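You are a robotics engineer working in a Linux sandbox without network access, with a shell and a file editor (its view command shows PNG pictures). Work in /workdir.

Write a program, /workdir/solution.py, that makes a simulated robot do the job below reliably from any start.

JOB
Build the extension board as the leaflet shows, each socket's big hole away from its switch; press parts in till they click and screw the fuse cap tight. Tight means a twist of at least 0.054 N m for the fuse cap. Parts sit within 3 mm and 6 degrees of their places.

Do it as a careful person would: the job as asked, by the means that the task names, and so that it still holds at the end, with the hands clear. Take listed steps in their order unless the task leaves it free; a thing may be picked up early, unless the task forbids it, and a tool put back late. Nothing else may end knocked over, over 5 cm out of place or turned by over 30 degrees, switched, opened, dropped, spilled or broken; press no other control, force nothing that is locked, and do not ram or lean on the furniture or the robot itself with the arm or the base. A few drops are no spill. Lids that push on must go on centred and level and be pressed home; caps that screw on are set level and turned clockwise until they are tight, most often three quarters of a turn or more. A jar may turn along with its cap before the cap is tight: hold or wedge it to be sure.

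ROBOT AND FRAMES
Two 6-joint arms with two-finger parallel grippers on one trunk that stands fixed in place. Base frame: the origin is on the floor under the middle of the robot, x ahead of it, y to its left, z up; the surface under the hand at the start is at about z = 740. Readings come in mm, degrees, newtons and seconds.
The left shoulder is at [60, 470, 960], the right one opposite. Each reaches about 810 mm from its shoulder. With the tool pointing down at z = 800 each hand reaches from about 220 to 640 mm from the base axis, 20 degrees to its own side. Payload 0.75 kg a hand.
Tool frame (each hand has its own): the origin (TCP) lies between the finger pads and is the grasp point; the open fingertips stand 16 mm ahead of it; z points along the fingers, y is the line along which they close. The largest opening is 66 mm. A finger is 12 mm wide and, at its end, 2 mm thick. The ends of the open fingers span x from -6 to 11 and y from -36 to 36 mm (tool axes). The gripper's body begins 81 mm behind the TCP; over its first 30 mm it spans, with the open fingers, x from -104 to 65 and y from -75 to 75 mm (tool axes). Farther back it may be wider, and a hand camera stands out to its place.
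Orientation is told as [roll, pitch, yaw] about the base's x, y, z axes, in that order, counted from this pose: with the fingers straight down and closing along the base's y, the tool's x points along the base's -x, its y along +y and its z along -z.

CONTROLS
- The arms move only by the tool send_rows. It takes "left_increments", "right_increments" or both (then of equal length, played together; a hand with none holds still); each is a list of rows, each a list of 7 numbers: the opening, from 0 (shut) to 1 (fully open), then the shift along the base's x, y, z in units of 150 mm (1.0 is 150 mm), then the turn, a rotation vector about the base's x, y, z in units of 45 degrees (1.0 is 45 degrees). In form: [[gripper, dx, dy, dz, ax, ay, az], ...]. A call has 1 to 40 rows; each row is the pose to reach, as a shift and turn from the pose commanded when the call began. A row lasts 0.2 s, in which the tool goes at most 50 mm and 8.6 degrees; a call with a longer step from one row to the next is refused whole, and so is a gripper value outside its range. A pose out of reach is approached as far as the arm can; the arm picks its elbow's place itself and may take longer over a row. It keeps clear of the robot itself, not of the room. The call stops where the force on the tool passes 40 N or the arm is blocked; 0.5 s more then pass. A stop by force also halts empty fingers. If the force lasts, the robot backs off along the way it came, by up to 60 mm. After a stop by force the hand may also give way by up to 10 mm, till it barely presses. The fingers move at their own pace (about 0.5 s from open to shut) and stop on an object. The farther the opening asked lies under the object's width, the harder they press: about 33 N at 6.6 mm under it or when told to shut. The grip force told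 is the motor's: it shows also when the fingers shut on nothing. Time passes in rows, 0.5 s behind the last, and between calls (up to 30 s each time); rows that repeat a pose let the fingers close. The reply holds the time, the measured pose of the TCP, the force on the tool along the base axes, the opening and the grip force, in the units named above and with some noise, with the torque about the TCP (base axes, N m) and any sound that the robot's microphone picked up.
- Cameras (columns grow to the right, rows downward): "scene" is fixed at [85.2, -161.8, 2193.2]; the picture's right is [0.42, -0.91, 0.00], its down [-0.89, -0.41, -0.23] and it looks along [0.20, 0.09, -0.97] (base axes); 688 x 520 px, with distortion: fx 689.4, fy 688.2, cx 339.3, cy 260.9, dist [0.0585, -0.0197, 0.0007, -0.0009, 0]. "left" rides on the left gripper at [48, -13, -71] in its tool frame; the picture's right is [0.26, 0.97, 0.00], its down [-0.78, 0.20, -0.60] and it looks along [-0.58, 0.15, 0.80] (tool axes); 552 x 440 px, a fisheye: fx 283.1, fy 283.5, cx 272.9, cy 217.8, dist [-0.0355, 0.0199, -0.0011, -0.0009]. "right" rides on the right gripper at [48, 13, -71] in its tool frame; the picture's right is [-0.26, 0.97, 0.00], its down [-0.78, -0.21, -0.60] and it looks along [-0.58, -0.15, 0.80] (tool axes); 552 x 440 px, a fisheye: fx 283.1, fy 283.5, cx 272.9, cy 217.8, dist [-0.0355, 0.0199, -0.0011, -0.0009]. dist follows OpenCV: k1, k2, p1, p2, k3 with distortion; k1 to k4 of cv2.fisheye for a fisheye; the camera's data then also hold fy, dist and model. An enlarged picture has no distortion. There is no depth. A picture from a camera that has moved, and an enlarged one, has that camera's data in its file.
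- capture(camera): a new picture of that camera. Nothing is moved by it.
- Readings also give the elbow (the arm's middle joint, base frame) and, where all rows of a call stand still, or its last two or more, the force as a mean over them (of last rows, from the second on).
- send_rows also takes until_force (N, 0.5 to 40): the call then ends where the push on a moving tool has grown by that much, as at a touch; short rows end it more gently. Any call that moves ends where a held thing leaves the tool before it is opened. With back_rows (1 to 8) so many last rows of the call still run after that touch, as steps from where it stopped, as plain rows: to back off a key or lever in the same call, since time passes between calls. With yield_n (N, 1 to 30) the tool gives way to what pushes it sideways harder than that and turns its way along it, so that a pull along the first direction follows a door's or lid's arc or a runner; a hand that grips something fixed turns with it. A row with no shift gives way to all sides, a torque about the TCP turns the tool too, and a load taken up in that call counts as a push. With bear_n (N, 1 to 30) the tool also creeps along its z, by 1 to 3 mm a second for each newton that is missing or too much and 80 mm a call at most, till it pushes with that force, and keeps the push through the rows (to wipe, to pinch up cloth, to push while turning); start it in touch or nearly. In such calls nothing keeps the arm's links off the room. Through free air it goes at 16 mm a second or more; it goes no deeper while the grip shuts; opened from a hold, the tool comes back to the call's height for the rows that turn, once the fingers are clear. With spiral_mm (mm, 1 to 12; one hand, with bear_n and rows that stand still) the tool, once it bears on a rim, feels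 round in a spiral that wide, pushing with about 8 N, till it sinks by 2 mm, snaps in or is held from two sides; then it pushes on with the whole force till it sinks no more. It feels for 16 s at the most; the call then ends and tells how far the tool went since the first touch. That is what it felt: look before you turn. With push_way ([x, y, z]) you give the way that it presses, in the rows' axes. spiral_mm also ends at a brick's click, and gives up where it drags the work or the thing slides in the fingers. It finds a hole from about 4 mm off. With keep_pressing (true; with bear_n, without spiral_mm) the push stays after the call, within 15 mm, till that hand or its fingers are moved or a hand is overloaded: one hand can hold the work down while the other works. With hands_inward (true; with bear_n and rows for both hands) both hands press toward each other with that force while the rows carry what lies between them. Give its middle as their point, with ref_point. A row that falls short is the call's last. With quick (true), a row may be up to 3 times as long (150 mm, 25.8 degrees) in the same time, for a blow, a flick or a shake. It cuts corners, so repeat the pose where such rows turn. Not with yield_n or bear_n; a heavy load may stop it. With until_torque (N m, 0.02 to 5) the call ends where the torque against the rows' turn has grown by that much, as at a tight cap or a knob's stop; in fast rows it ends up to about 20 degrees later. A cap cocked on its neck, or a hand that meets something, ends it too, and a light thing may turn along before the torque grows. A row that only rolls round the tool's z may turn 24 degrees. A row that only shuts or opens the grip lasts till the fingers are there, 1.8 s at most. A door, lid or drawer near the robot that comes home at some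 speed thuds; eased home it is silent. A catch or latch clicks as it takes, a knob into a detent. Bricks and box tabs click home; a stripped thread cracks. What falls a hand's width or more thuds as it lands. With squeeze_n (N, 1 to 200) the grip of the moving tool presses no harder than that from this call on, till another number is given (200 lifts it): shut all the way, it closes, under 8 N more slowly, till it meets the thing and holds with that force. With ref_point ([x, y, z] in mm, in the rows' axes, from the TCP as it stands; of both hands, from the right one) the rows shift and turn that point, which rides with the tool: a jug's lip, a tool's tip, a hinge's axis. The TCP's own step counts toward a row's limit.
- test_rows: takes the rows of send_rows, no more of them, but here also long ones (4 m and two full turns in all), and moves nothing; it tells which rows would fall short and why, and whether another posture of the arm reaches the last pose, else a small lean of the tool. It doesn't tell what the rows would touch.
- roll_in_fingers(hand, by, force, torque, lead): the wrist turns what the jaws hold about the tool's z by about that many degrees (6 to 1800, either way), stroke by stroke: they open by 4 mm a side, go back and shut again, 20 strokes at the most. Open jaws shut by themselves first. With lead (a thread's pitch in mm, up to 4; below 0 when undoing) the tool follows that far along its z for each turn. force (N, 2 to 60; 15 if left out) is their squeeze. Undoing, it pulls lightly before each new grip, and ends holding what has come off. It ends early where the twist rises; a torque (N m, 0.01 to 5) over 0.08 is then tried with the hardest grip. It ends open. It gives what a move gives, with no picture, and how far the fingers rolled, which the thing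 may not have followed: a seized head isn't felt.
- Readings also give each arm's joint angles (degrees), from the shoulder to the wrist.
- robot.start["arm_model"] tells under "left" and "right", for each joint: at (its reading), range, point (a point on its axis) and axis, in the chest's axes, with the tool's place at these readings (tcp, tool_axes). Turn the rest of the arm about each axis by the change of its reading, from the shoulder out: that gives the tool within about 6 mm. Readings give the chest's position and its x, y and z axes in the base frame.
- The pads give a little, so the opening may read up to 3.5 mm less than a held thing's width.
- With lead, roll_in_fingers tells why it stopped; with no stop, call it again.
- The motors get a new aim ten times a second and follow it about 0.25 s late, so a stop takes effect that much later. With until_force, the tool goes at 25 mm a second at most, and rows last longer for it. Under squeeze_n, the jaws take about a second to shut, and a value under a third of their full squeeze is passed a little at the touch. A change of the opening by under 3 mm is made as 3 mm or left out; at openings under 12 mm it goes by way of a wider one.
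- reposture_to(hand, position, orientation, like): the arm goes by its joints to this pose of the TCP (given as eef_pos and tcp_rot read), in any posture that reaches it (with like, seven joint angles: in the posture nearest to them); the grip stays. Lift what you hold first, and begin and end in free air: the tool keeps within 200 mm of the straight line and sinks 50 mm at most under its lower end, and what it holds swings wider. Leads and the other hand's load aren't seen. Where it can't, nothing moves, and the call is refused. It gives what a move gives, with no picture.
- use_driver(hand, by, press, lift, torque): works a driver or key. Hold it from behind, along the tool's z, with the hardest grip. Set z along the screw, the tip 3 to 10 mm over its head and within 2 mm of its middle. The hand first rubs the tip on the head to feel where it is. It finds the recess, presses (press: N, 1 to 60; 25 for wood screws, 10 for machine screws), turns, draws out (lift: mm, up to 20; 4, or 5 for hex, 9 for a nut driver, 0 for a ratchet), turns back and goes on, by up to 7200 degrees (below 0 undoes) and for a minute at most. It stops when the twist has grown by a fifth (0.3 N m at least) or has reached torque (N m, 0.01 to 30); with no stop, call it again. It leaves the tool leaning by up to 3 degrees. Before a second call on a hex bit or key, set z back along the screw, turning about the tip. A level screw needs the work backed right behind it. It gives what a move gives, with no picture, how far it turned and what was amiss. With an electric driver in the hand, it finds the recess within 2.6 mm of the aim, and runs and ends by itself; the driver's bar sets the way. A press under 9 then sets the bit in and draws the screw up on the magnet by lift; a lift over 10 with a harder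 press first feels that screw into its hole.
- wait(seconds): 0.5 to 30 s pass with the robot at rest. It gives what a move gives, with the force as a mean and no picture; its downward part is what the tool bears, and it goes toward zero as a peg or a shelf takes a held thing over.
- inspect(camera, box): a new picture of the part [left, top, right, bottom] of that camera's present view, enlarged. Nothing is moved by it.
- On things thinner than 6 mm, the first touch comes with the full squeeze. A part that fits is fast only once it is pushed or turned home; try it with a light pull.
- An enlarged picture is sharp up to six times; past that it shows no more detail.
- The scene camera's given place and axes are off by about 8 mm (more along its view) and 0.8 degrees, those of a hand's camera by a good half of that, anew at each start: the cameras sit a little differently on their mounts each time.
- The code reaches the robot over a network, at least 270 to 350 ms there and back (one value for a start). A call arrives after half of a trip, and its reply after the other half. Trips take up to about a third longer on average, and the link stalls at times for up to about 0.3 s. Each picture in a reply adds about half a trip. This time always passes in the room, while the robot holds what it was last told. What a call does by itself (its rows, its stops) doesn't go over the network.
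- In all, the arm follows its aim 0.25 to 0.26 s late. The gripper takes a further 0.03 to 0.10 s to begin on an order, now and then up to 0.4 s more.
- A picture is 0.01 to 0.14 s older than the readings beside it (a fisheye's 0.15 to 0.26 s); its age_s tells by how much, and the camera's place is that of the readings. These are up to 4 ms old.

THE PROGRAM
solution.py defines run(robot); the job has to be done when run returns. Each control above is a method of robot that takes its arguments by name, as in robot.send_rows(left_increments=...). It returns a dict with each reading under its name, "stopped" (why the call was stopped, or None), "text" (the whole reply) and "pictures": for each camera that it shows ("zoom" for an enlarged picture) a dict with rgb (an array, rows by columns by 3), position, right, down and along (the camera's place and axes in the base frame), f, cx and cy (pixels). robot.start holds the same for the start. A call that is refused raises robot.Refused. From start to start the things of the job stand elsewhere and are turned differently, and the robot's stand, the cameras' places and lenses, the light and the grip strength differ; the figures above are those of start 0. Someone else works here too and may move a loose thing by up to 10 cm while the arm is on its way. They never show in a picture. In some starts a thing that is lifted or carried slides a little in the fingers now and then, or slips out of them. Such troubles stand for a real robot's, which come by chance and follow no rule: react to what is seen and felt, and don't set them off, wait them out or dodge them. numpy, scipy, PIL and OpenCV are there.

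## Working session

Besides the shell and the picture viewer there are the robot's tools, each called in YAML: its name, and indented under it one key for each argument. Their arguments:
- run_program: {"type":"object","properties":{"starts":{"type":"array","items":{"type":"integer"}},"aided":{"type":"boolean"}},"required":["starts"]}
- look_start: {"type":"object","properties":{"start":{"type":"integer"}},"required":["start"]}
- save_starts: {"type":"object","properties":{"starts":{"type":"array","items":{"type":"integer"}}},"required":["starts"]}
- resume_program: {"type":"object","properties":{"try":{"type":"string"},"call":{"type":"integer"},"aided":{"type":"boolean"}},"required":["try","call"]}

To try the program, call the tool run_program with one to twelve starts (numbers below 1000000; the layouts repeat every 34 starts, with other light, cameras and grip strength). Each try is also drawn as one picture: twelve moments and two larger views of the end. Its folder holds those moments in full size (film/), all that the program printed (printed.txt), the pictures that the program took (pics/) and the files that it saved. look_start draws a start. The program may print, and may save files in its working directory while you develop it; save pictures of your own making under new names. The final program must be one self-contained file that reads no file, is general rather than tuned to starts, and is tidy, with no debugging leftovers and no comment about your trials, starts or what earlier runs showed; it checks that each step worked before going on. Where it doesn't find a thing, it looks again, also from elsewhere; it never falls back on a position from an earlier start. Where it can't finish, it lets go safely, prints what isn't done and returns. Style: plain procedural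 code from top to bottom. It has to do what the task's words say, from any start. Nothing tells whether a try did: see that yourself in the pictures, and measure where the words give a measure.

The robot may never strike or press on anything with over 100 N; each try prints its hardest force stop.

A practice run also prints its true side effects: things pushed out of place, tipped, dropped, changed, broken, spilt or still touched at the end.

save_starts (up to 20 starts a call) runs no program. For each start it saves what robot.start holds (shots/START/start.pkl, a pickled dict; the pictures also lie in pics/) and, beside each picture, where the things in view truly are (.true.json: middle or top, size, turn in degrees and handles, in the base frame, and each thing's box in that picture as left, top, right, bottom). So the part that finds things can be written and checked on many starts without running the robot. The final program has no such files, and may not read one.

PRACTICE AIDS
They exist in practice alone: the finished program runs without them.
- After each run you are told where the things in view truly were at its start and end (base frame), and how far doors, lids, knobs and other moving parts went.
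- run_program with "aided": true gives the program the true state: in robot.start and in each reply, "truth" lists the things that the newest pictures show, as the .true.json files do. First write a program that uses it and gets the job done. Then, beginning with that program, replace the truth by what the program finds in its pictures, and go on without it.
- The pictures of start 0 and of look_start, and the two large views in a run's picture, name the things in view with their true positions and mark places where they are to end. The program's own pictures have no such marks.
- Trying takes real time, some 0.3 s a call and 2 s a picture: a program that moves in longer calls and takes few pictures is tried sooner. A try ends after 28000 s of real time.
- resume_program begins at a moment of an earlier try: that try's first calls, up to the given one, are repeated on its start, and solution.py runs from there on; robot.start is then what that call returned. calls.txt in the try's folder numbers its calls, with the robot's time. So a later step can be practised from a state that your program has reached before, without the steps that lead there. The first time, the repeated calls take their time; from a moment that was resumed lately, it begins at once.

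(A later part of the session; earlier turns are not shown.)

```bash
cd /workdir && cat src/50_clearance.py src/55_moving.py src/60_calibrating.py
```

```text
# ---------------------------------------------------------------- keeping clear of things
# The room is a map of heights with cells of 1 mm. What clears it stays clear when raised.

MAP_LOW, MAP_SIZE = np.array([100, -720]), np.array([820, 1600])
MARGINS, TIGHT_MARGINS = (2, 5, 10), (1, 2, 6)
OVERHEAD = {"f": 1e6, "centre": np.zeros(2),
            "pose": pose(np.array([[0, 1, 0], [1, 0, 0], [0, 0, -1.0]]), (*MAP_LOW, TABLE + 1e6))}


def frame_points(x0, x1, y0, y1, z, spacing):
    """Points along the sides of a level rectangle."""
    corners = level(rectangle(x1 - x0, y1 - y0, (x0 + x1) / 2, (y0 + y1) / 2), z)
    return np.vstack([np.linspace(a, b, int(norm(b - a) / spacing) + 1, endpoint=False)
                      for a, b in zip(corners, np.roll(corners, 1, 0))])


def finger_points(heights, spacing):
    """Points on both fingers when they are shut."""
    half = np.vstack([frame_points(*(np.interp(-z, -FINGER[:, 0], FINGER[:, k]) for k in (1, 2, 3, 4)), z, spacing)
                      for z in heights]) + (0, 0.01, 0)
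    return np.vstack([half, half * (1, -1, 1)])


FINGERTIP = np.array([2.8, 0, 16])
TIP_POINTS = finger_points((16, 12, 8, 3, -3, -9, -14), 7)
ROOT_POINTS = finger_points((-24, -35, -50, -65), 20)
BODY_POINTS = np.vstack([frame_points(*section, 18) for section in (
    (-35, 30, -75, 75, -81), (-35, 30, -75, 75, -115), (30, 66, -34, 34, -70), (30, 66, -34, 34, -97),
    (-104, -70, -23, 23, -88), (-117, -70, -23, 23, -108), (-110, -60, -23, 23, -135),
    (-40, 40, -40, 40, -160), (-40, 40, -45, 45, -210))])


def opened(points, opening):
    return points + np.sign(points[:, 1:2]) * (0, opening / 2, 0)


def room_heights(world):
    """The table, the robot's stand, the wall and the leaflet."""
    x, y = np.ogrid[:MAP_SIZE[0], :MAP_SIZE[1]]
    x, y = x + MAP_LOW[0], y + MAP_LOW[1]
    heights = np.full(MAP_SIZE, TABLE, np.float32)
    stand = np.mean([apply(arm["foot"], SHOULDERS[hand]) for hand, arm in world["arms"].items()], 0)
    heights[(x < stand[0] + 118) & (np.abs(y - stand[1]) < 620)] = 834
    heights[np.hypot(x - stand[0], np.abs(y - stand[1]) - 470) < 115] = 940
    foot = world["leaflet"]
    behind, along = ((x - foot[0, 3]) * foot[0, k] + (y - foot[1, 3]) * foot[1, k] for k in (0, 1))
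    sheet = (behind > -6) & (np.abs(along) < LEAFLET_WIDTH / 2 + 15)
    heights[sheet] = TABLE + np.minimum((behind[sheet] + 10) / np.tan(27 * DEG), 280)
    heights[:, y[0] > world["wall"]] = 2000
    return heights


def relief(world, without=()):
    """The heights of the room and its things, grown sideways by each of the margins."""
    things = [(MODELS[thing["kind"]], thing["pose"]) for thing in world["things"]
              if thing["state"] in STANDING and not any(thing is other for other in without)]
    nearness = draw(OVERHEAD, things, (0, 0, *MAP_SIZE[::-1]))[0].astype(float)
    heights = np.maximum(world["room"], TABLE + 1e6 - 1 / np.maximum(nearness, 1e-9)).astype(np.float32)
    maps = []
    for step in np.diff((0, *world.get("margins", MARGINS))):
        heights = cv2.dilate(heights, cv2.getStructuringElement(cv2.MORPH_ELLIPSE, (2 * int(step) + 1,) * 2))
        maps.append(heights)
    return maps


def clearances(maps, poses, points):
    """For each map and each pose, how high the lowest of these points stays above the map."""
    gaps = np.zeros((len(maps), len(poses)), np.float32)
    points = points.T.astype(np.float32)
    for first in range(0, len(poses), 2000):
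        T = poses[first:first + 2000].astype(np.float32)
        x, y, z = (T[:, k, :3] @ points + T[:, k, 3:] for k in range(3))
        cells = (np.clip((x + np.float32(0.5 - MAP_LOW[0])).astype(np.int32), 0, MAP_SIZE[0] - 1) * MAP_SIZE[1]
                 + np.clip((y + np.float32(0.5 - MAP_LOW[1])).astype(np.int32), 0, MAP_SIZE[1] - 1))
        for k, heights in enumerate(maps):
            gaps[k, first:first + 2000] = (z - heights.take(cells)).min(1)
    return gaps


def near_stand(arm, q, points):
    """True where the robot, by its own reckoning, would not let these points come so near to its stand."""
    X = apply(forward(arm["hand"], q), points)
    return ((X[..., 0] < 183) & (X[..., 2] < 840)).any(-1)


def hand_points(arm):
    """Points on the whole hand and on what it holds."""
    points = [opened(TIP_POINTS, arm["opening"]), opened(ROOT_POINTS, arm["opening"]), BODY_POINTS]
    if arm["held"]:
        low, high = bounds(arm["held"]["kind"])
        points += [apply(arm["in hand"], frame_points(low[0], high[0], low[1], high[1], z, 12))
                   for z in (low[2], high[2])]
    return np.vstack(points)


# ---------------------------------------------------------------- moving

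PARKED = {hand: backward(hand, pose(rz(-side * 97) @ DOWN, (30, side * 235, 1010)))
          for hand, side in zip(HANDS, (1, -1))}
ASIDE = {hand: backward(hand, pose(rz(side * 20) @ DOWN, (330, side * 520, 1050))) for hand, side in zip(HANDS, (1, -1))}
HOVER = 50.0
MOST_BIAS = np.array([0.5, 0.6, 0.9, 1.0, 1.0, 1.0])


def follow(world, arm, path, extra=0.0, pressing=False, **options):
    """Takes the joints through a path, leading each by its friction; extra is added to the aims."""
    aims = []
    for q in path:
        arm["way"] = np.clip(arm["way"] + (q - arm["target"]) / 0.1, -1, 1)
        arm["target"] = q
        aims.append(q + lag(q, arm["way"]) + arm["bias"])
    reply = play(world, arm, np.array(aims) + extra, **options)
    if arm["held"] and (arm["opening"] < arm["held width"] / 2 or "left the tool" in reply["text"]):
        thing = arm["held"]
        thing["pose"], thing["state"], arm["held"] = held_pose(arm), "dropped", None
        raise Setback(f"the {thing['kind']} has slipped out of the fingers")
    if (reply["stopped"] or "out of reach" in reply["text"]) and not pressing:
        raise Setback(f"the {arm['hand']} arm was stopped: {reply['stopped'] or 'out of reach'}")
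    return reply


def take_bearings(world, arm):
    """After a stop the commanded pose is only roughly known. This settles it; the hand must be in free air."""
    if arm["unsure"]:
        with contextlib.suppress(world["robot"].Refused):
            reposture(world, arm, np.clip(arm["joints"] + lag(arm["joints"], 0), LOWEST, HIGHEST))


def resample(arm, corners, step, ease=0):
    """Joint angles along a path with corners, about so many mm apart, the first and last steps shorter."""
    lengths = [0]
    for a, b in zip(corners, corners[1:]):
        tips = apply(true_pose(arm, np.linspace(a, b, 9)), np.zeros((1, 3)))[:, 0]
        turned = max(norm(twist_to(true_pose(arm, a), true_pose(arm, b))[3:]), 0.7 * np.abs(b - a).max())
        lengths.append(lengths[-1] + max(np.linalg.norm(np.diff(tips, axis=0), axis=1).sum(), 6 * turned, 0.01))
    count = int(np.ceil(lengths[-1] / step)) + ease
    speeds = np.minimum(np.minimum(np.arange(count) + 1, count - np.arange(count)), ease + 1)
    stations = np.cumsum(speeds) / speeds.sum() * lengths[-1]
    return np.stack([np.interp(stations, lengths, column) for column in np.array(corners).T], 1)


def drawn_in(arm, q, up, inward):
    T = shifted(true_pose(arm, q), UP * up - rz(q[0])[:, 0] * inward)
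    wanted = joints_for(arm, T)
    wanted[3:] = q[3:] + np.clip(wrap(wanted[3:] - q[3:]), -20, 20)
    return np.clip(wanted, LOWEST + 2, HIGHEST - 2)


def travel(world, arm, goal):
    """Goes to joint angles by the lowest way round that keeps well clear of everything."""
    take_bearings(world, arm)
    maps, points, start = relief(world), hand_points(arm), arm["target"]
    routes = []
    for up, inward in ((0, 0), (30, 0), (70, 20), (120, 50), (90, 120), (170, 140), (150, 230)):
        corners = [start, drawn_in(arm, start, up, inward), drawn_in(arm, goal, up, inward), goal]
        if inward > 40:
            corners[1:-1] = [drawn_in(arm, start, 40, 10), *corners[1:-1], drawn_in(arm, goal, 40, 10)]
        gaps = clearances(maps, true_pose(arm, resample(arm, corners, 8)), points)
        routes.append((np.sum(gaps[2] < 20) + 20 * np.sum(gaps[1] < 8), len(routes), corners))
        if routes[-1][0] == 0:
            break
    arm["bias"] = np.zeros(6)
    return follow(world, arm, resample(arm, min(routes)[2], 40, ease=2))


def straight(arm, T, step):
    """Joint angles along the straight line to a pose, with short steps at both ends."""
    start = true_pose(arm, arm["target"])
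    twist = twist_to(start, T)
    count = int(np.ceil(max(norm(twist[:3]), 6 * norm(twist[3:])) / step)) + 2
    shares = (1 - np.cos(np.arange(1, count + 1) / count * np.pi)) / 2
    return np.clip(joints_for(arm, np.array([nudged(start, twist * share) for share in shares])), LOWEST, HIGHEST)


def glide(world, arm, T, step=10.0, **options):
    return follow(world, arm, straight(arm, T, step), **options)


def relax(world, arm):
    """Aims where the joints are, so that the hand no longer strains against what it touches."""
    arm["target"], arm["way"] = arm["joints"], np.zeros(6)
    follow(world, arm, [arm["target"]], pressing=True)


def rise(world, arm, height=HOVER):
    T = raised(true_pose(arm, arm["target"]), height)
    if glide(world, arm, T, pressing=True)["stopped"]:
        glide(world, arm, T)
    take_bearings(world, arm)


def miss(arm, T, points):
    """How far these points of the tool lie to the side of where they would be at T."""
    return np.linalg.norm((apply(tool_pose(arm), points) - apply(T, points))[:, :2], axis=1).max()


def arrive(world, arm, T, points, tolerance):
    """Comes down onto a pose, each joint moving as it will in the descent, and learns what is amiss."""
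    q = joints_for(arm, T)
    run_up = joints_for(arm, raised(T, 8)) - q
    run_up = np.where(run_up < 0, -1, 1) * np.maximum(np.abs(run_up), 0.4)
    for _ in range(5):
        follow(world, arm, q + run_up * np.array([1, 1, 1, 0.75, 0.5, 0.3, 0.15, 0.05, 0])[:, None])
        if miss(arm, T, points) < tolerance and abs(tool_pose(arm)[2, 3] - T[2, 3]) < 2 * tolerance:
            return True
        arm["bias"] = np.clip(arm["bias"] + 0.8 * (q - arm["joints"]), -MOST_BIAS, MOST_BIAS)
        tolerance *= 1.15
    return False


def sink(world, arm, T, point):
    """Goes straight down till a point of the tool is as low as at T or is held up, and learns what is amiss."""
    for share in (0.75, 1, 1):
        aimed = true_pose(arm, arm["target"])
        left, allowed = (apply(P, point)[2] - apply(T, point)[2] for P in (tool_pose(arm), raised(aimed, 2.5)))
        step = min(left * share, allowed)
        if step < 0.6:
            break
        follow(world, arm, np.linspace(arm["target"], joints_for(arm, raised(aimed, -step)), int(step / 2) + 2)[1:])
    q = joints_for(arm, T)
    arm["bias"], arm["target"] = arm["bias"] + arm["target"] - q, q


def set_grip(world, arm, opening, **options):
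    arm["grip"] = float(np.clip(opening, 0, FULL_OPENING))
    return follow(world, arm, [arm["target"]] * 3, **options)


def is_parked(arm):
    return norm(arm["target"] - PARKED[arm["hand"]]) < 10


def park(world, but=None):
    for hand, arm in world["arms"].items():
        if arm is not but and not is_parked(arm):
            travel(world, arm, PARKED[hand])


ATTITUDES = np.array([rz(way) @ ry(tilt) @ rz(roll - way) @ DOWN for tilt in (0, 15, 30, 45, 60)
                      for way in range(0, 360 if tilt else 1, 20) for roll in range(0, 360, 20)])


def viewpoints(arm, maps, target, distance):
    """Joint angles from which the hand's camera sees a point past the fingers, and each one's line of sight."""
    eye = arm["camera"][:3, 3]
    sight = (np.array([0, 0, 90]) - eye) / norm((0, 0, 90) - eye)
    poses = pose(ATTITUDES, target - ATTITUDES @ (eye + sight * distance))
    q = joints_for(arm, poses)
    fine = np.flatnonzero((leeway(q) > 4) & (poses[:, 0, 3] - WRIST * poses[:, 0, 2] > 150))
    fine = fine[clearances(maps[2:], poses[fine], hand_points(arm))[0] > 25]
    return q[fine], ATTITUDES[fine] @ sight


def share_in_sight(arm, tools, points):
    """For each pose of the tool, the share of these points that neither fingers nor held part hide from its camera."""
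    lens = {"f": 100, "centre": np.array([130, 90]), "pose": arm["camera"]}
    hiding = [(solid(finger_faces(arm["opening"])), np.eye(4))]
    hiding += [(MODELS[arm["held"]["kind"]], arm["in hand"])] if arm["held"] else []
    free = np.pad(draw(lens, hiding, (0, 0, 260, 180))[1] == 0, 1)
    pixels = np.clip(project(lens, apply(inv(tools), points))[0] + 1, 0, (261, 181)).astype(int)
    return free[pixels[..., 1], pixels[..., 0]].mean(1)


def bring_camera(world, points, distance, sights=(-UP,)):
    """Brings an empty hand to where it sees these points, about along one of these lines; None if none can."""
    maps, choices = relief(world), []
    for arm in [arm for arm in world["arms"].values() if not arm["held"]]:
        for far in (distance, distance + 70):
            q, lines = viewpoints(arm, maps, np.mean(points, 0), far)
            costs = np.arccos(np.minimum((lines @ np.transpose(sights)).max(1), 1)) / DEG + (far - distance) / 4
            costs += 12 * is_parked(arm) - 60 * share_in_sight(arm, true_pose(arm, q), points)
            choices += [(costs.min(), arm, q[costs.argmin()])] if len(q) else []
    if not choices:
        return None
    _, arm, q = min(choices, key=lambda choice: choice[0])
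    park(world, but=arm)
    travel(world, arm, q)
    return arm
# ---------------------------------------------------------------- calibrating the arms on the shell
# An arm's errors: six joint offsets, the shift and tilt of its foot, the shift and turn of its camera.

ERROR_SIZES = np.array([2.5, 1.5, 1.5, 4, 4, 4, 20, 20, 6, 0.4, 0.4, 4, 4, 4, 0.5, 0.5, 0.5])


def with_errors(arm, errors):
    shoulder, eye = pose(p=SHOULDERS[arm["hand"]]), pose(p=arm["camera"][:3, 3])
    return {"offsets": errors[:6], "foot": nudged(shoulder, np.r_[errors[6:11], 0]) @ inv(shoulder),
            "lens error": nudged(eye, errors[11:]) @ inv(eye)}


def seen_at(arm, errors, view):
    """Where a view puts the shell if the arm has these errors."""
    trial = {**arm, **with_errors(arm, errors)}
    return true_pose(trial, view["joints"]) @ trial["lens error"] @ view["shell"]


def sensitivity(arm, errors, view):
    T = seen_at(arm, errors, view)
    return np.array([twist_to(T, seen_at(arm, errors + step, view)) for step in np.eye(17) * 0.01]).T / 0.01


def fit_errors(arm, errors, views, shell):
    """The errors that best explain the views, their covariance and each view's misfit."""
    for _ in range(4):
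        information, pull, misfits = np.diag(ERROR_SIZES ** -2), -errors / ERROR_SIZES ** 2, []
        for view in views:
            J, residual = sensitivity(arm, errors, view), twist_to(seen_at(arm, errors, view), shell)
            weight = np.linalg.inv(2 * view["covariance"] + spread(0.4, 0.08))
            misfits.append(residual @ weight @ residual)
            weight /= 1 + misfits[-1] / 20 * (len(views) > 4)
            information += J.T @ weight @ J
            pull += J.T @ weight @ residual
        errors = errors + np.linalg.solve(information, pull)
    return errors, np.linalg.inv(information), np.array(misfits)


def calibrate(world, arm):
    """Looks at the shell in many postures, till enough views agree on the arm's errors."""
    shell, maps = world["board"]["pose"], relief(world)
    park(world, but=arm)
    choices = []
    for x, distance in ((-50, 200), (50, 200), (0, 280), (0, 400)):
        q, lines = viewpoints(arm, maps, apply(shell, (x, 0, 20)), distance)
        choices += list(q[(lines[:, 2] < -np.cos(55 * DEG)) & (np.abs(q[:, 5]) < 130) & (np.abs(q[:, 3]) < 90)])
    choices = np.array(choices)
    errors, covariance, views, misfits = np.zeros(17), np.diag(ERROR_SIZES ** 2), [], []
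    novelty = -np.abs(choices - np.median(choices, 0)).sum(1)
    for attempt in range(18):
        travel(world, arm, choices[novelty.argmax()])
        apart = np.linalg.norm((choices - choices[novelty.argmax()]) * (3, 3, 2, 1, 1.5, 0.6), axis=1)
        novelty = np.minimum(novelty, apart) if attempt else apart
        picture = hand_picture(world, arm, surroundings("shell", shell, 12 if len(views) > 3 else 40), 1000)
        view = {"joints": arm["joints"], "shell": picture["mounted"] @ inv(picture["pose"]) @ shell}
        J = sensitivity(arm, errors, view)
        fit = locate(picture, MODELS["shell"], shell, J @ covariance @ J.T + spread(2, 0.5), [fingers(arm)])
        fit = fit and refine(picture, MODELS["shell"], fit["pose"], fit["pose"], spread(20, 5), [fingers(arm)], (3, 2))
        if fit and fit["score"] > 0.55:
            view.update(shell=picture["mounted"] @ inv(picture["pose"]) @ fit["pose"], covariance=fit["covariance"])
            views.append(view)
            errors, covariance, misfits = fit_errors(arm, errors, views, shell)
            arm.update(with_errors(arm, errors))
            trace("view", arm["hand"], arm["joints"].round(), round(fit["score"], 2), misfits.round(), picture=picture, fits=[fit])
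        if np.sum(np.less(misfits, 30)) >= 11:
            trace("errors", errors, np.sqrt(np.diag(covariance)))
            return
    raise Setback(f"the {arm['hand']} camera's views of the shell don't agree")
```

```bash
cd /workdir && cat src/65_planning.py src/70_surveying.py
```

```text
# ---------------------------------------------------------------- choosing grasps
# A part that no hand can take straight to its place is put down on the way, once or twice.

# Ways to hold each kind: the part's axis along which the fingers close, the width, the point between
# the pads, how low and how far to the side of it a fingertip may go, the most tilt, and a cost.
CLOSINGS = {"x": rz(90), "y": np.eye(3), "z": rx(90)}
GRIPS = {
    **{name: [("y", 7.7, (x, 0, z), 5, 99, 45, abs(x) / 25 + (z > 11) * 2)
              for x in (0, -26, 26, -52, 52) for z in (11, 16)] for name in RAIL_PLACES},
    "surge guard": [("y", 40, (0, 0, 11), 3.5, 9, 110, 0), ("x", 24, (0, 0, 11), 3.5, 17, 110, 0)],
    "frame": [("y", 20.5, (-4, -6.75, 8.5), 6, 99, 10, 0), ("y", 59.5, (-4, -26.25, 8.5), 3.5, 99, 35, 3.5)]
    + [("x", 15, (x, 16, 8.5), 6, 99, 35, 2) for x in (-30, 22)],
    "charger": [("y", 45, (0, 0, 24), 4.5, 8, 180, 0), ("x", 22, (0, 0, 24), 4.5, 19, 180, 0.5),
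                ("z", 28, (0, 0, 14), 99, 6, 135, 2)],
    "socket": [("y", 45, (0, 0, 24), 4.5, 19, 180, 0), ("x", 44, (0, 0, 24), 4.5, 19, 180, 0)],
    "switch": [("y", 30, (0, 0, 24), 4.5, 8, 180, 0), ("x", 22, (0, 0, 24), 4.5, 12, 180, 0),
               ("z", 29, (0, 0, 14.5), 99, 6, 135, 2)],
    "holder": [("y", 19.6, (0, 0, 24), 4.5, 7, 120, 0), ("z", 36, (0, 0, 18), 99, 5, 135, 3)],
    "lamp": [("y", 14, (0, 0, 24.5), 5, 4.7, 120, 0), ("z", 30, (0, 0, 15), 99, 4, 135, 3)],
    "cover": [("y", 56.8, (-4, -27.6, 8), 5, 99, 35, 0), ("y", 15.1, (-4, -6.75, 8), 4.5, 99, 20, 1)]
    + [("x", 6.6, (x, 14, 8), 5, 99, 35, 3) for x in (-30, 22)],
    "fuse": [("y", 6, (0, 0, 26), 7, 1.8, 110, 0)],
    "cap": [("y", 22.3, (0, 0, 14), 7, 9, 110, 0)],
}

# How far the tool should lean on a round part that is put in, with the camera higher and lower, and the cost of
# leaning farther: the camera has to see the part's foot, and the wrist has to turn the cap about its axis.
LEANS = {"holder": (-16, 16, 12), "lamp": (-16, 16, 12), "fuse": (-11, 41, 12), "cap": (-1, 1, np.inf)}


def grasps_of(kind):
    """Poses of the tool in the part's frame, with each one's width and cost."""
    poses, widths, costs = [], [], []
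    for line, width, point, low, side, most, cost in GRIPS[kind]:
        for tilt in np.arange(-most, most + 1, 5):
            for flip in (0, 180) if line != "z" or abs(tilt) >= 45 else ():
                R = ry(tilt) @ rz(flip) @ DOWN
                T = pose(R, -R @ (0 if kind == "cap" else 2.0, 0, 9))
                tips = apply(T, TIP_POINTS[TIP_POINTS[:, 2] > 7])
                way = -np.sign(tilt) * (20 < abs(tilt) < 160)
                T = shifted(T, (-way * max((way * tips[:, 0]).max() - side, 0), 0,
                                max(-low - tips[:, 2].min(), 0) * (abs(tilt) < 115)))
                poses.append(pose(CLOSINGS[line], point) @ T)
                widths.append(width)
                costs.append(cost)
    return {"poses": np.array(poses), "widths": np.array(widths), "costs": np.array(costs)}


GRASPS = {kind: grasps_of(kind) for kind in GRIPS}


def equivalents(kind, T):
    """The poses of a part that can't be told from this one."""
    if kind in ROUND and abs(T[2, 2]) > 0.7:
        return T @ pose(rz(np.arange(0, 360, 15)))
    if kind in ROUND:
        return pose(rz(heading(T[:3, 2])) @ ry(np.arccos(T[2, 2]) / DEG), T[:3, 3])[None]
    return T @ pose(rz([0] if kind in ("socket", "frame", "cover") else [0, 180]))


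def tool_costs(arm, maps, tools, openings, inserting=False):
    """The cost of coming down to each of these poses of the tool; infinite where the hand can't."""
    costs = np.full(len(tools), np.inf)
    index = np.flatnonzero(tools[:, 2, 2] < -np.cos(58 * DEG))
    q = joints_for(arm, tools[index])
    index, q = index[leeway(q) > 2], q[leeway(q) > 2]
    above = joints_for(arm, raised(tools[index], HOVER))
    room = np.minimum(leeway(q), leeway(above))
    fine = (room > 2) & (np.abs(above - q).max(1) < 30)
    index, q, room = index[fine], q[fine], room[fine]
    tilt = np.arccos(np.minimum(-tools[index, 2, 2], 1)) / DEG
    costs[index] = (tilt / 35) ** 2 + np.maximum(1 - room / 12, 0) ** 2 * 3 + np.maximum(1 - q[:, 4] / 35, 0) * 4
    if inserting:
        eye = apply(tools[index], arm["camera"][None, :3, 3])[:, 0] - tools[index, :3, 3]
        costs[index] += np.maximum(0.65 - eye[:, 2] / np.linalg.norm(eye, axis=1), 0) * 12
        costs[index] += np.maximum(tilt - 35, 0) / 4
    for opening in np.unique(openings):
        some = index[openings[index] == opening]
        points = np.vstack([opened(ROOT_POINTS, opening), BODY_POINTS])
        tips = clearances(maps[:2], tools[some], opened(TIP_POINTS, opening))
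        body = clearances(maps[1:], tools[some], points)
        close = tools[some, 0, 3] < 360
        costs[some[close][near_stand(arm, q[openings[index] == opening][close], points)]] = np.inf
        costs[some] += np.where((tips[0] < 1) | (body[0] < 4), np.inf,
                                1.5 * (tips[1] < 1) + 3 * np.clip(1 - body[1] / 15, 0, 1))
    return costs


def options(world, maps, kind, poses, spare, inserting=False):
    """For each of these poses, the cost of each grasp of each hand, and the equivalent pose that has it."""
    variants = [equivalents(kind, T) for T in poses]
    ends = np.cumsum([len(group) for group in variants])[:-1]
    tools = (np.vstack(variants)[:, None] @ GRASPS[kind]["poses"]).reshape(-1, 4, 4)
    openings = np.minimum(GRASPS[kind]["widths"] + 2 * spare, FULL_OPENING)
    costs = np.hstack([tool_costs(arm, maps, tools, np.resize(openings, len(tools)), inserting).reshape(-1, len(openings))
                       for arm in world["arms"].values()])
    groups = np.split(costs, ends)
    return (np.array([group.min(0) for group in groups]),
            [group[cost.argmin(0)] for group, cost in zip(variants, groups)])


def usual_rests(kind):
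    return [resting(kind, rest) for rest in RESTS[kind][:2 if kind in ("switch", "charger", "holder", "lamp") else 1]]


def stopovers(world, maps, kind, count, rests):
    """Free poses on the table at which a part could be put down, in these ways of resting."""
    rng, rests = np.random.default_rng(world["moves"]), np.array(rests)
    spots = rng.uniform((230, -350, TABLE), (620, 480, TABLE), (40000, 3))
    spots[::2] = rng.uniform((230, -130, TABLE), (480, 130, TABLE), (20000, 3))
    poses = pose(rz(rng.uniform(0, 360, len(spots))), spots)
    poses = poses @ rests[rng.integers(len(rests), size=len(spots))]
    blocked = np.where((maps[2] > TABLE + 1) | ~world["table"], 1e4, 0).astype(np.float32)
    poses = poses[clearances([blocked], poses, apply(np.eye(4), [middle(kind)]))[0] > 0]
    return poses[clearances([blocked], poses, body_points(kind, 16))[0] > 0][:count]


def plan_move(world, thing, goal):
    """The next move of a part on its way to the goal; None if there is no way."""
    kind, maps = thing["kind"], relief(world, [thing])
    grasps = GRASPS[kind]
    extra = np.tile(grasps["costs"], 2)
    (start,), (starts,) = options(world, maps, kind, [thing["pose"]], 5)
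    (end,), (ends,) = options(world, maps, kind, [goal], 2.5, inserting=True)
    lean = np.tile(heading(-grasps["poses"][:, 2, [2, 0]]), 2)
    least, most, penalty = LEANS.get(kind, (0, 0, 0))
    end = end + np.where((least <= lean) & (lean <= most), 0, penalty)
    for arm, costs, seats in zip(world["arms"].values(), end.reshape(2, -1), ends.reshape(2, -1, 1, 1, 4, 4)):
        room = leeway(joints_for(arm, seats @ tilted_poses(kind) @ grasps["poses"][:, None, None])).min(2)
        costs += np.clip(10 - room.max(1), 0, 12) + (room < 6).mean(1) * 2
    total, target, final = start + end + extra + 20 * (kind in ROUND and thing.get("propped", 0)), ends, True
    if total.min() > 5:
        rests = usual_rests(kind)
        if min(rest_error(kind, rest, thing["pose"]) for rest in rests) > 0.7 and not thing.get("block"):
            rests = [resting(kind, rest) for rest in RESTS[kind]]
        poses = stopovers(world, maps, kind, 150 if kind in ROUND else 400, rests)
        costs, variants = options(world, maps, kind, poses, 5) if len(poses) else (np.zeros((0, len(end))), [])
        rest_of_way = (costs + end + extra).min(1)
        if len(poses) and (costs + start + rest_of_way[:, None]).min() > 8:
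            onward = (costs + extra + rest_of_way[:, None]).min(0) + 4
            rest_of_way = np.minimum(rest_of_way, (costs + onward).min(1))
        detours = costs + start + extra + rest_of_way[:, None] + 3.5
        if len(poses) and detours.min() < total.min():
            best = detours.min(1).argmin()
            total, target, final = detours[best], variants[best], False
    best = total.argmin()
    if not np.isfinite(total[best]):
        return None
    hand, number = divmod(best, len(grasps["poses"]))
    return {"thing": thing, "arm": world["arms"][HANDS[hand]], "grasp": grasps["poses"][number], "final": final,
            "width": grasps["widths"][number], "opening": min(grasps["widths"][number] + 10, FULL_OPENING),
            "from": starts[best], "to": target[best], "cost": total[best]}


def plan_haul(world, thing):
    """A move that only brings a part nearer, or None. The fingers may come askew: it turns as they shut."""
    kind, T, maps = thing["kind"], thing["pose"], relief(world)
    square = (equivalents(kind, T)[:, None] @ GRASPS[kind]["poses"]).reshape(-1, 4, 4)
    widths, extra = (np.resize(GRASPS[kind][key], len(square)) for key in ("widths", "costs"))
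    most_yaw = np.where(np.abs(square[:, :3, 1] @ T[:3, 2]) > 0.5, 9, 45) if kind in ROUND else 27
    tips, move = pose(p=apply(square, [(2, 0, 14)])[:, 0]), {"cost": np.inf}
    for roll, yaw, spare in itertools.product((0, 10, -10, 20, -20, 30, -30), range(-45, 46, 9), (3, 6, 10)):
        askew = abs(roll) / 6 + np.where(abs(yaw) > most_yaw, np.inf, 2.5 * abs(yaw) / most_yaw) + spare / 10
        if askew.min() > move["cost"]:
            continue
        rolled = Rotation.from_rotvec(np.cross(square[:, :3, 1], UP) * roll * DEG).as_matrix()
        tools, swing = tips @ pose(rolled) @ inv(tips) @ square, tips @ pose(rz(yaw)) @ inv(tips)
        openings = np.minimum(widths / np.cos(roll * DEG) / np.cos(yaw * DEG) + 2 * spare, FULL_OPENING)
        lowest = apply(tools, TIP_POINTS)[..., 2].min(1) - np.abs(tools[:, 2, 1]) * openings / 2
        tools = raised(tools, np.clip(TABLE + 1.5 - lowest, 0, 3.5 if kind in ROUND else 5))
        for arm in world["arms"].values():
            costs = tool_costs(arm, maps, swing @ tools, openings) + extra / 2 + askew
            best = costs.argmin()
            if costs[best] < move["cost"]:
                move = {"thing": thing, "arm": arm, "grasp": inv(T) @ tools[best], "from": swing[best] @ T,
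                        "final": False, "width": widths[best], "opening": openings[best], "cost": costs[best]}
    maps = relief(finished(world), [thing])
    rests = [shifted(T, -np.r_[centre_of(thing)[:2], TABLE])]
    spots = stopovers(world, maps, kind, 300, usual_rests(kind) if thing.get("block") or thing.get("propped") else rests)
    if not np.isfinite(move["cost"]) or not len(spots):
        return None
    costs = tool_costs(move["arm"], maps, raised(spots, 2) @ move["grasp"], np.full(len(spots), move["width"] + 14))
    costs += options(world, maps, kind, spots, 5)[0].min(1)
    return {**move, "to": spots[costs.argmin()]} if np.isfinite(costs.min()) else None


def next_move(world, things, goal=None):
    """The best move of any of these parts: on its way to the goal if that can be, else nearer; or None."""
    plans = [lambda room, thing: plan_move(room, thing, goal)] * (goal is not None) + [plan_haul]
    world["moves"] += 1
    for plan, room in itertools.product(plans, (world, {**world, "margins": TIGHT_MARGINS})):
        moves = list(filter(None, (plan(room, thing) for thing in things)))
        if moves:
            return min(moves, key=lambda move: move["cost"])
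    return None


def finished(world, before="fuse"):
    """The world with the board built up to the parts of one kind."""
    last = max(number for number, (kind, _) in enumerate(STEPS) if kind == before)
    built = [{"kind": kind, "pose": world["board"]["pose"] @ place, "state": "seated"} for kind, place in STEPS[:last]]
    return {**world, "things": world["things"] + built}


# ---------------------------------------------------------------- the map of the table
# A thing is loose, held, seated in the board, dropped, or gone from where the map had it.

WALL = 530
SEARCH_SPOTS = [(x, y, TABLE) for x in (310, 530) for y in (-340, -120, 100, 320, 520)]


def board_model(world, but=None):
    """The board as it is built so far. What lies under the frame is too dim to be of use."""
    seated = [thing for thing in world["things"] if thing["state"] == "seated" and thing is not but]
    faces = FACES["shell"]
    if any(thing["kind"] == "frame" for thing in seated):
        faces = SHELL_WALL + patch(rectangle(260, 104), 20, "shade")
        seated = [thing for thing in seated if thing["place"][2, 3] > 20]
    return solid(faces + [face for thing in seated for face in placed(FACES[thing["kind"]], thing["place"])])


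def move_board(world, T):
    world["board"]["pose"] = T
    for thing in world["things"]:
        if thing["state"] == "seated":
            thing["pose"] = T @ thing["place"]


def things_of(world, kind, states=("loose",)):
    return [thing for thing in world["things"] if thing["kind"] == kind and thing["state"] in states]


def missing(world):
    """How many of each kind the map lacks. The fuse is looked for only once it has left its block."""
    counts = {**COUNTS, "fuse": min(len(things_of(world, "fuse", ("dropped", "gone"))), 1)}
    counts = {kind: count - len(things_of(world, kind, (*STANDING, "held"))) for kind, count in counts.items()}
    return {kind: count for kind, count in counts.items() if count > 0}


def scene_view(world):
    return add_contrast(top_view(scene_tiles(world), WORK_LOW, WORK_HIGH))


def survey(world, view):
    """Makes the first map."""
    world["things"] = find_things(view, {"shell": 1, "cover": 1, "frame": 1, "block": 1})
    if not things_of(world, "shell"):
        raise Setback("the board's shell isn't to be seen")
    world["board"], world["leaflet"] = world["things"][0], find_leaflet(view)
    world["home"], world["wall"] = world["board"]["pose"], world["board"]["pose"][1, 3] + WALL
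    fence_off(world, view)
    world["things"] += find_things(view, missing(world))
    points = np.vstack([surroundings(thing["kind"], thing["pose"], 0)[:, :2] for thing in world["things"]])
    outline = cv2.convexHull(np.rint(points - MAP_LOW)[:, ::-1].astype(np.int32))
    world["table"] = cv2.fillConvexPoly(np.zeros(MAP_SIZE, np.uint8), outline, 1) > 0
    world["room"] = room_heights(world)


def find_board(world, view):
    """Finds the board anew, wherever it has got to."""
    model, T = board_model(world), world["board"]["pose"]
    fit = locate(view, model, T, spread((3, 3, 0.5), (0.2, 0.2, 1.5)), reaches=(3, 2))
    if not fit or fit["score"] < 0.55:
        merit, T = max(matches(view, "shell", model, (0, 0), 3), key=lambda match: match[0], default=(0, T))
        trace("board anew", merit, twist_to(world["board"]["pose"], T))
        if merit > 0.55:
            move_board(world, settled("shell", T, view["pose"][:3, 3]))


def is_there(world, thing):
    """True if a close look from above shows the thing. The map then has it as it is seen."""
    outline = surroundings(thing["kind"], thing["pose"], 0)
    arm = bring_camera(world, outline, 160 + np.ptp(outline, axis=0).max() / 3)
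    seen = arm and look_at(world, arm, thing)
    if seen is not None:
        thing.update(pose=seen, doubted=False, proven=thing["state"] == "gone", state="loose")
    return seen is not None


def add_from(world, view):
    """Looks for what the map lacks in a view."""
    fence_off(world, view)
    for thing in world["things"]:
        if thing["state"] in STANDING:
            cover_up(view, silhouette(view, thing))
    for _ in range(4):
        found = find_things(view, missing(world), None)
        if not found:
            return
        trace("found", missing(world), [(t["kind"], t["pose"][:2, 3].round(), round(t["merit"], 2)) for t in found], picture=view)
        world["things"] += [thing for thing in found if is_there(world, thing)]


def look_down(world, spot):
    """Looks for what the map lacks on the table round a spot, with a hand's camera."""
    spot = np.array(spot, float)
    arm = bring_camera(world, spot + frame_points(-110, 110, -110, 110, 0, 40), 300)
    if arm is None:
        return
    picture = hand_picture(world, arm, frame_points(*(spot[[0, 0, 1, 1]] + (-180, 180, -180, 180)), TABLE, 40))
    hidden = draw(picture, [fingers(arm)], (0, 0, *picture["rgb"].shape[1::-1]))[1] > 0
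    picture["rgb"] = picture["rgb"] * ~hidden[..., None]
    view = top_view([picture], spot[:2] - 180, spot[:2] + 180)
    view["covered"] &= cv2.erode(view["rgb"].max(2), np.ones((7, 7))) > 0
    add_from(world, add_contrast(view))


def laid_on(heights, kind, T):
    """The pose in which a part comes to lie on a map of heights if it sinks from T and tilts a little."""
    centre = pose(p=apply(T, middle(kind)))
    points = apply(T, body_points(kind, 7))
    ground = heights[tuple(np.clip(points[:, :2] - MAP_LOW, 0, MAP_SIZE - 1).astype(int).T)]
    rise_of_points = np.c_[np.ones(len(points)), points[:, :2] - centre[:2, 3]]
    height, slope_x, slope_y = linprog((1, 0, 0), -rise_of_points, points[:, 2] - ground,
                                       bounds=[(None, None), (-0.3, 0.3), (-0.3, 0.3)]).x
    return centre @ pose(rot(np.array([slope_y, -slope_x, 0]) / DEG), UP * height) @ inv(centre) @ T


def search_round(world, thing):
    """Looks closely for a part that has fallen, in the ways in which it could lie on or against others."""
    kind, spot = thing["kind"], np.r_[centre_of(thing)[:2], TABLE]
    model, reach = MODELS[kind], 60 + np.ptp(surroundings(kind, thing["pose"], 0)[:, :2], axis=0) / 2
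    region = spot + frame_points(-reach[0], reach[0], -reach[1], reach[1], 30, 30)
    arm = bring_camera(world, region, 130 + reach.max())
    if arm is None:
        return
    picture, heights = hand_picture(world, arm, region), relief(world)[0]
    yaws = heading(thing["pose"][:3, 0]) + (np.arange(-24, 25, 12) if kind in LONG else np.arange(0, 360, 45))
    guesses = [laid_on(heights, kind, at(*spot + (x, y, 0), yaw) @ resting(kind, rest)) for rest in RESTS[kind][:3]
               for yaw in yaws for x, y in itertools.product(range(-60, 61, 24), repeat=2)]
    fits, solid_ground = [], cv2.erode(heights, np.ones((11, 11)))
    for guess in [thing["pose"], *guesses]:
        swing = (3, 3, 5) if kind in LONG else (10, 10, 18)
        covariance = about(guess, apply(guess, middle(kind)), (10, 10, 5), swing)
        fit = locate(picture, model, guess, covariance, [fingers(arm)], good=0)
        if fit and clearances([solid_ground], fit["pose"][None], model["points"])[0, 0] > -5:
            fits.append(fit)
    fits.sort(key=lambda fit: -fit["score"] * min(len(fit["matched"]) / 300, 1))
    trace("round", kind, [round(fit["score"], 2) for fit in fits[:8]], picture=picture, fits=fits[:1])
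    for fit in fits[:2]:
        found = {"kind": kind, "pose": fit["pose"], "state": "loose", "propped": True}
        if is_there(world, found):
            return world["things"].append(found)


def remap(world):
    """Brings the map up to date: with the scene camera, then with the hands' cameras."""
    park(world)
    view = scene_view(world)
    find_board(world, view)
    world["things"] = [thing for thing in world["things"] if thing["state"] != "loose" or not thing.get("block")]
    for thing in world["things"]:
        if thing["state"] == "gone" or thing["state"] == "loose" and thing is not world["board"] and (
                thing["doubted"] or likeness(view, MODELS[thing["kind"]], thing["pose"]) < 0.6):
            if not is_there(world, thing):
                thing["state"] = "gone"
    add_from(world, view)
    for thing in [thing for thing in world["things"] if thing["state"] in ("dropped", "gone")]:
        if thing["kind"] in missing(world):
            look_down(world, (*centre_of(thing)[:2], TABLE))
        if thing["kind"] in missing(world) and (thing["state"] == "dropped" or thing.get("propped")):
            search_round(world, thing)
    for spot in SEARCH_SPOTS:
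        if missing(world):
            look_down(world, spot)
    world["things"] = [thing for thing in world["things"]
                       if thing["state"] in (*STANDING, "held") or thing["kind"] in missing(world).keys() - {"fuse"}]
    if not things_of(world, "fuse", (*STANDING, "held")):
        world["things"] += [{"kind": "fuse", "pose": block["pose"] @ FUSE_IN_BLOCK, "state": "loose", "block": block}
                            for block in things_of(world, "block")]
```

```bash
cd /workdir && cat src/75_handling.py src/85_screwing.py
```

```text
# ---------------------------------------------------------------- looking closely, picking up, putting down

def neighbours(world, thing, reach=200):
    return [(MODELS[other["kind"]], other["pose"]) for other in world["things"]
            if other is not thing and other["kind"] != "fuse" and other["state"] in STANDING
            and norm(centre_of(other) - centre_of(thing)) < reach]


def about(T, point, shift, turn, axes=np.eye(3)):
    """Covariance of the pose T from doubts that are told at a point and in axes of their own."""
    L = lever(T[:3, 3] - point) @ np.kron(np.eye(2), axes)
    return L @ spread(shift, turn) @ L.T


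def look_at(world, arm, thing):
    """The pose of a loose thing as this hand sees it, or None. The fuse's block stands for the fuse."""
    if thing.get("block"):
        seen = look_at(world, arm, thing["block"])
        thing["block"].update({"state": "gone"} if seen is None else {"pose": seen})
        return None if seen is None else seen @ FUSE_IN_BLOCK
    kind, T = thing["kind"], thing["pose"]
    picture = hand_picture(world, arm, surroundings(kind, T, 20))
    others = [fingers(arm), *neighbours(world, thing)]
    swing = min(7, 360 / np.ptp(bounds(kind), axis=0).max())
    tilt = swing if thing.get("propped") else 0.6

    def best_fit(guesses, doubt):
        fits = [locate(picture, MODELS[kind], guess,
                       about(guess, apply(guess, middle(kind)), (doubt, doubt, 1.5), (tilt, tilt, swing)), others)
                for guess in guesses]
        return max(filter(None, fits), key=lambda fit: fit["score"], default=None)

    fit = best_fit(lookalikes(kind, T), 6)
    if fit and kind in LONG and (norm(twist_to(T, fit["pose"])[:3]) > 8 or fit["score"] < 0.75):
        fit = best_fit([fit["pose"] @ at(x, 0, 0) for x in range(-104, 105, 13)], 4)
    trace("look", kind, fit and round(fit["score"], 2), fit and twist_to(T, fit["pose"]), picture=picture, fits=[fit])
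    enough = 0.66 if kind in RAIL_PLACES else 0.5 if kind in ("frame", "lamp", "cap") else 0.58
    return fit["pose"] if fit and fit["score"] > enough - 0.15 * thing.get("proven", 0) else None


def look_in_hand(arm, picture, others=()):
    """Finds how the part lies between the fingers: as before, as it was taken, or else after a slide."""
    kind, tool, others = arm["held"]["kind"], tool_pose(arm), [fingers(arm), *others]
    edges = model_edges(picture, MODELS[kind], held_pose(arm), others)
    fits = [(edges and judge(picture, edges, held_pose(arm)), 0.07)]
    for T, shift, swing, bonus in ((tool @ inv(arm["grasp"]), 1.1, 1, 0), (held_pose(arm), 4, 6, -0.06)):
        covariance = about(T, apply(tool, (2, 0, 11)), (shift, 0.8, shift), (0.7, swing, 0.7), tool[:3, :3])
        fits.append((locate(picture, MODELS[kind], T, covariance, others, good=0.9), bonus))
    enough = max([50] + [0.7 * len(fit["matched"]) for fit, _ in fits if fit])
    merits = [fit["score"] * min(1, len(fit["matched"]) / enough) + bonus if fit else 0 for fit, bonus in fits]
    fit = fits[np.argmax(merits)][0]
    trace("in hand", kind, np.array(merits), fit and twist_to(inv(arm["grasp"]), inv(tool) @ fit["pose"]), picture=picture, fits=[fit])
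    if max(merits) > 0.6:
        arm["in hand"] = inv(tool) @ fit["pose"]
    return max(merits) > 0.5


def pick_up(world, move, seen):
    arm, thing = move["arm"], move["thing"]
    kind, lying = thing["kind"], seen @ inv(thing["pose"]) @ move["from"]
    T = lying @ move["grasp"]
    arrive(world, arm, raised(T, 18), np.array([(0, 0, 12)]), 1.0)
    glide(world, arm, T, 4)
    trace("at grasp", twist_to(T, tool_pose(arm)), arm["force"])
    if tool_pose(arm)[2, 3] - T[2, 3] > 4:
        raise Setback(f"the fingers don't get down round the {kind}")
    set_grip(world, arm, 0, squeeze_n=200)
    trace("shut", arm["opening"], move["width"], twist_to(T, tool_pose(arm)), arm["force"])
    if not -4 < arm["opening"] - move["width"] < (4 if move["final"] else 9):
        set_grip(world, arm, max(arm["opening"], move["width"]) + 8)
        thing["state"] = "dropped" if thing.get("block") else "loose"
        raise Setback(f"the fingers haven't shut on the {kind}")
    grasp = move["grasp"] @ nudged(np.eye(4), twist_to(np.eye(4), inv(T) @ tool_pose(arm)) * (1, 0, 1, 0, 1, 0))
    arm.update({"held": thing, "grasp": grasp, "in hand": inv(grasp), "held width": arm["opening"],
                "taken from": lying})
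    thing.update(state="held", block=None, propped=False, proven=False)
    glide(world, arm, raised(T, HOVER))
    look_in_hand(arm, hand_picture(world, arm, surroundings(kind, held_pose(arm), 8), 1000))


def let_go(world, arm, spare):
    thing = arm["held"]
    thing["pose"], thing["state"], arm["held"] = held_pose(arm), "loose", None
    set_grip(world, arm, arm["opening"] + 2 * spare + 2)


def put_down(world, arm, target):
    thing = arm["held"]
    travel(world, arm, joints_for(arm, raised(target @ inv(arm["in hand"]), HOVER)))
    look_in_hand(arm, hand_picture(world, arm, surroundings(thing["kind"], held_pose(arm), 10)))
    T = target @ inv(arm["in hand"])
    glide(world, arm, raised(T, 8))
    glide(world, arm, raised(T, -2), 3)
    trace("put down", twist_to(T, tool_pose(arm)), arm["force"])
    relax(world, arm)
    let_go(world, arm, 5)
    thing["pose"] = target
    rise(world, arm)


def put_aside(world, arm):
    """Puts the held part down wherever the hand can do that best, or else where it was taken from."""
    thing, maps = arm["held"], relief(world)
    poses = [T for spot in stopovers(world, maps, thing["kind"], 300, usual_rests(thing["kind"]))
             for T in equivalents(thing["kind"], spot)]
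    poses = np.array([arm["taken from"], *poses])
    costs = tool_costs(arm, maps, poses @ inv(arm["in hand"]), np.full(len(poses), arm["opening"] + 12))
    put_down(world, arm, poses[(costs + 3 * (poses[:, 2, 2] < 0.9)).argmin()])


def reach_for(world, move):
    """Picks a part up as planned; False if it lies so differently that the move has to be planned anew."""
    arm, thing = move["arm"], move["thing"]
    trace("plan", thing["kind"], arm["hand"], move["final"], round(move["cost"], 1), move["width"], round(move["opening"]), move["from"][:3, 3], move["to"][:3, 3], "tilts", [round(angle_between(-(move[end] @ move["grasp"])[:3, 2], UP)) for end in ("from", "to")])
    park(world, but=arm)
    arm["grip"] = move["opening"]
    travel(world, arm, joints_for(arm, raised(move["from"] @ move["grasp"], HOVER)))
    seen = look_at(world, arm, thing)
    if seen is None:
        thing["state"] = "loose" if thing.get("block") else "dropped" if thing.get("proven") else "gone"
        raise Setback(f"the {thing['kind']} isn't where it was")
    change = twist_to(thing["pose"], seen)
    if norm(change[3:]) > 25 or norm(change[:3]) > 12:
        thing["pose"] = seen
        return False
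    pick_up(world, move, seen)
    return True


def fetch(world, kind, goal):
    """Gets a part of this kind into a hand that can bring it to the goal; gives its last move."""
    things = things_of(world, kind)
    if not things:
        raise Setback(f"no {kind} is to be found")
    things = [thing for thing in things if thing.get("propped")] or things
    for _ in range(8):
        move = next_move(world, things, goal)
        things = [move["thing"]] if move else things
        for thing in things:
            thing["doubted"] = True
        if move is None:
            raise Setback(f"no hand can get at the {kind}")
        if reach_for(world, move):
            if move["final"]:
                return move
            put_down(world, move["arm"], move["to"])
    raise Setback(f"the {kind} doesn't come into a good grip")


def bring_nearer(world):
    """Moves the parts that the board would shut off as it grows."""
    for thing in [thing for thing in world["things"] if thing["kind"] in GRIPS and not thing.get("block")]:
        for _ in range(2):
            later = relief(finished(world, thing["kind"]), [thing])
            if thing["kind"] in LONG or options(world, later, thing["kind"], [thing["pose"]], 5)[0].min() < 5.5:
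                break
            move = next_move(world, [thing])
            if move and reach_for(world, move):
                put_down(world, move["arm"], move["to"])


# ---------------------------------------------------------------- screwing the cap on
# The wrist turns it stroke by stroke with a light grip, which slips before the thread could strip.

PITCH, TWIST, CAP_GRIP = 2.0, 0.08, 23.0


def clear_turn(world, arm, q):
    """The widest range of the last joint in which the hand's body keeps clear of everything."""
    angles = np.arange(-156.0, 157, 4)
    path = np.c_[np.tile(q[:5], (len(angles), 1)), angles]
    gaps = clearances(relief(world)[2:], true_pose(arm, path), BODY_POINTS)[0]
    blocked = np.r_[-1, np.flatnonzero((gaps < 5) | near_stand(arm, path, BODY_POINTS)), len(angles)]
    widest = np.diff(blocked).argmax()
    if np.diff(blocked)[widest] < 10:
        raise Setback("the hand has no room to turn the cap")
    return angles[blocked[widest] + 1], angles[blocked[widest + 1] - 1]


def turn_cap(world, arm, last):
    """One clockwise stroke up to this angle of the last joint; True if the growing twist ended it."""
    set_grip(world, arm, 0, squeeze_n=10)
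    angles = np.arange(0, last - arm["target"][5], 8)[1:]
    if not len(angles):
        return False
    path = joints_for(arm, raised(true_pose(arm, arm["target"]), -PITCH * angles / 360))
    path[:, 5] += angles
    reply = follow(world, arm, path, pressing=True, until_torque=TWIST)
    trace("stroke", angles[-1], arm["joints"][5], twist_to(true_pose(arm, path[-1]), tool_pose(arm))[:3], reply[arm["hand"] + "_moment"], arm["force"], arm["opening"])
    return "torque" in (reply["stopped"] or "")


def screw_tight(world, cap):
    """Goes on till the cap is right down and has twice stopped the wrist."""
    def grip_pose(R):
        return pose(R, apply(cap["pose"], (0, 0, cap["height"] + CAP_GRIP)))

    def upright(arm):
        return np.r_[joints_for(arm, raised(grip_pose(DOWN), 30))[:5], 0]

    arm, stops = min(world["arms"].values(), key=lambda arm: (leeway(upright(arm)) < 2, is_parked(arm))), 0
    park(world, but=arm)
    for _ in range(12):
        q = upright(arm)
        q[5], last = clear_turn(world, arm, joints_for(arm, grip_pose(DOWN)))
        arm["grip"] = 40
        travel(world, arm, q)
        look_at_seat(world, arm, cap)
        if stops >= 2 and cap["height"] < 1.5:
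            return
        T = grip_pose(true_pose(arm, q)[:3, :3])
        arrive(world, arm, raised(T, 8), np.array([(0, 0, 9)]), 0.8)
        glide(world, arm, T, 3)
        stops = stops + 1 if turn_cap(world, arm, last) else 0
        set_grip(world, arm, 40)
        rise(world, arm, 30)
    raise Setback("the cap doesn't get tight")
```

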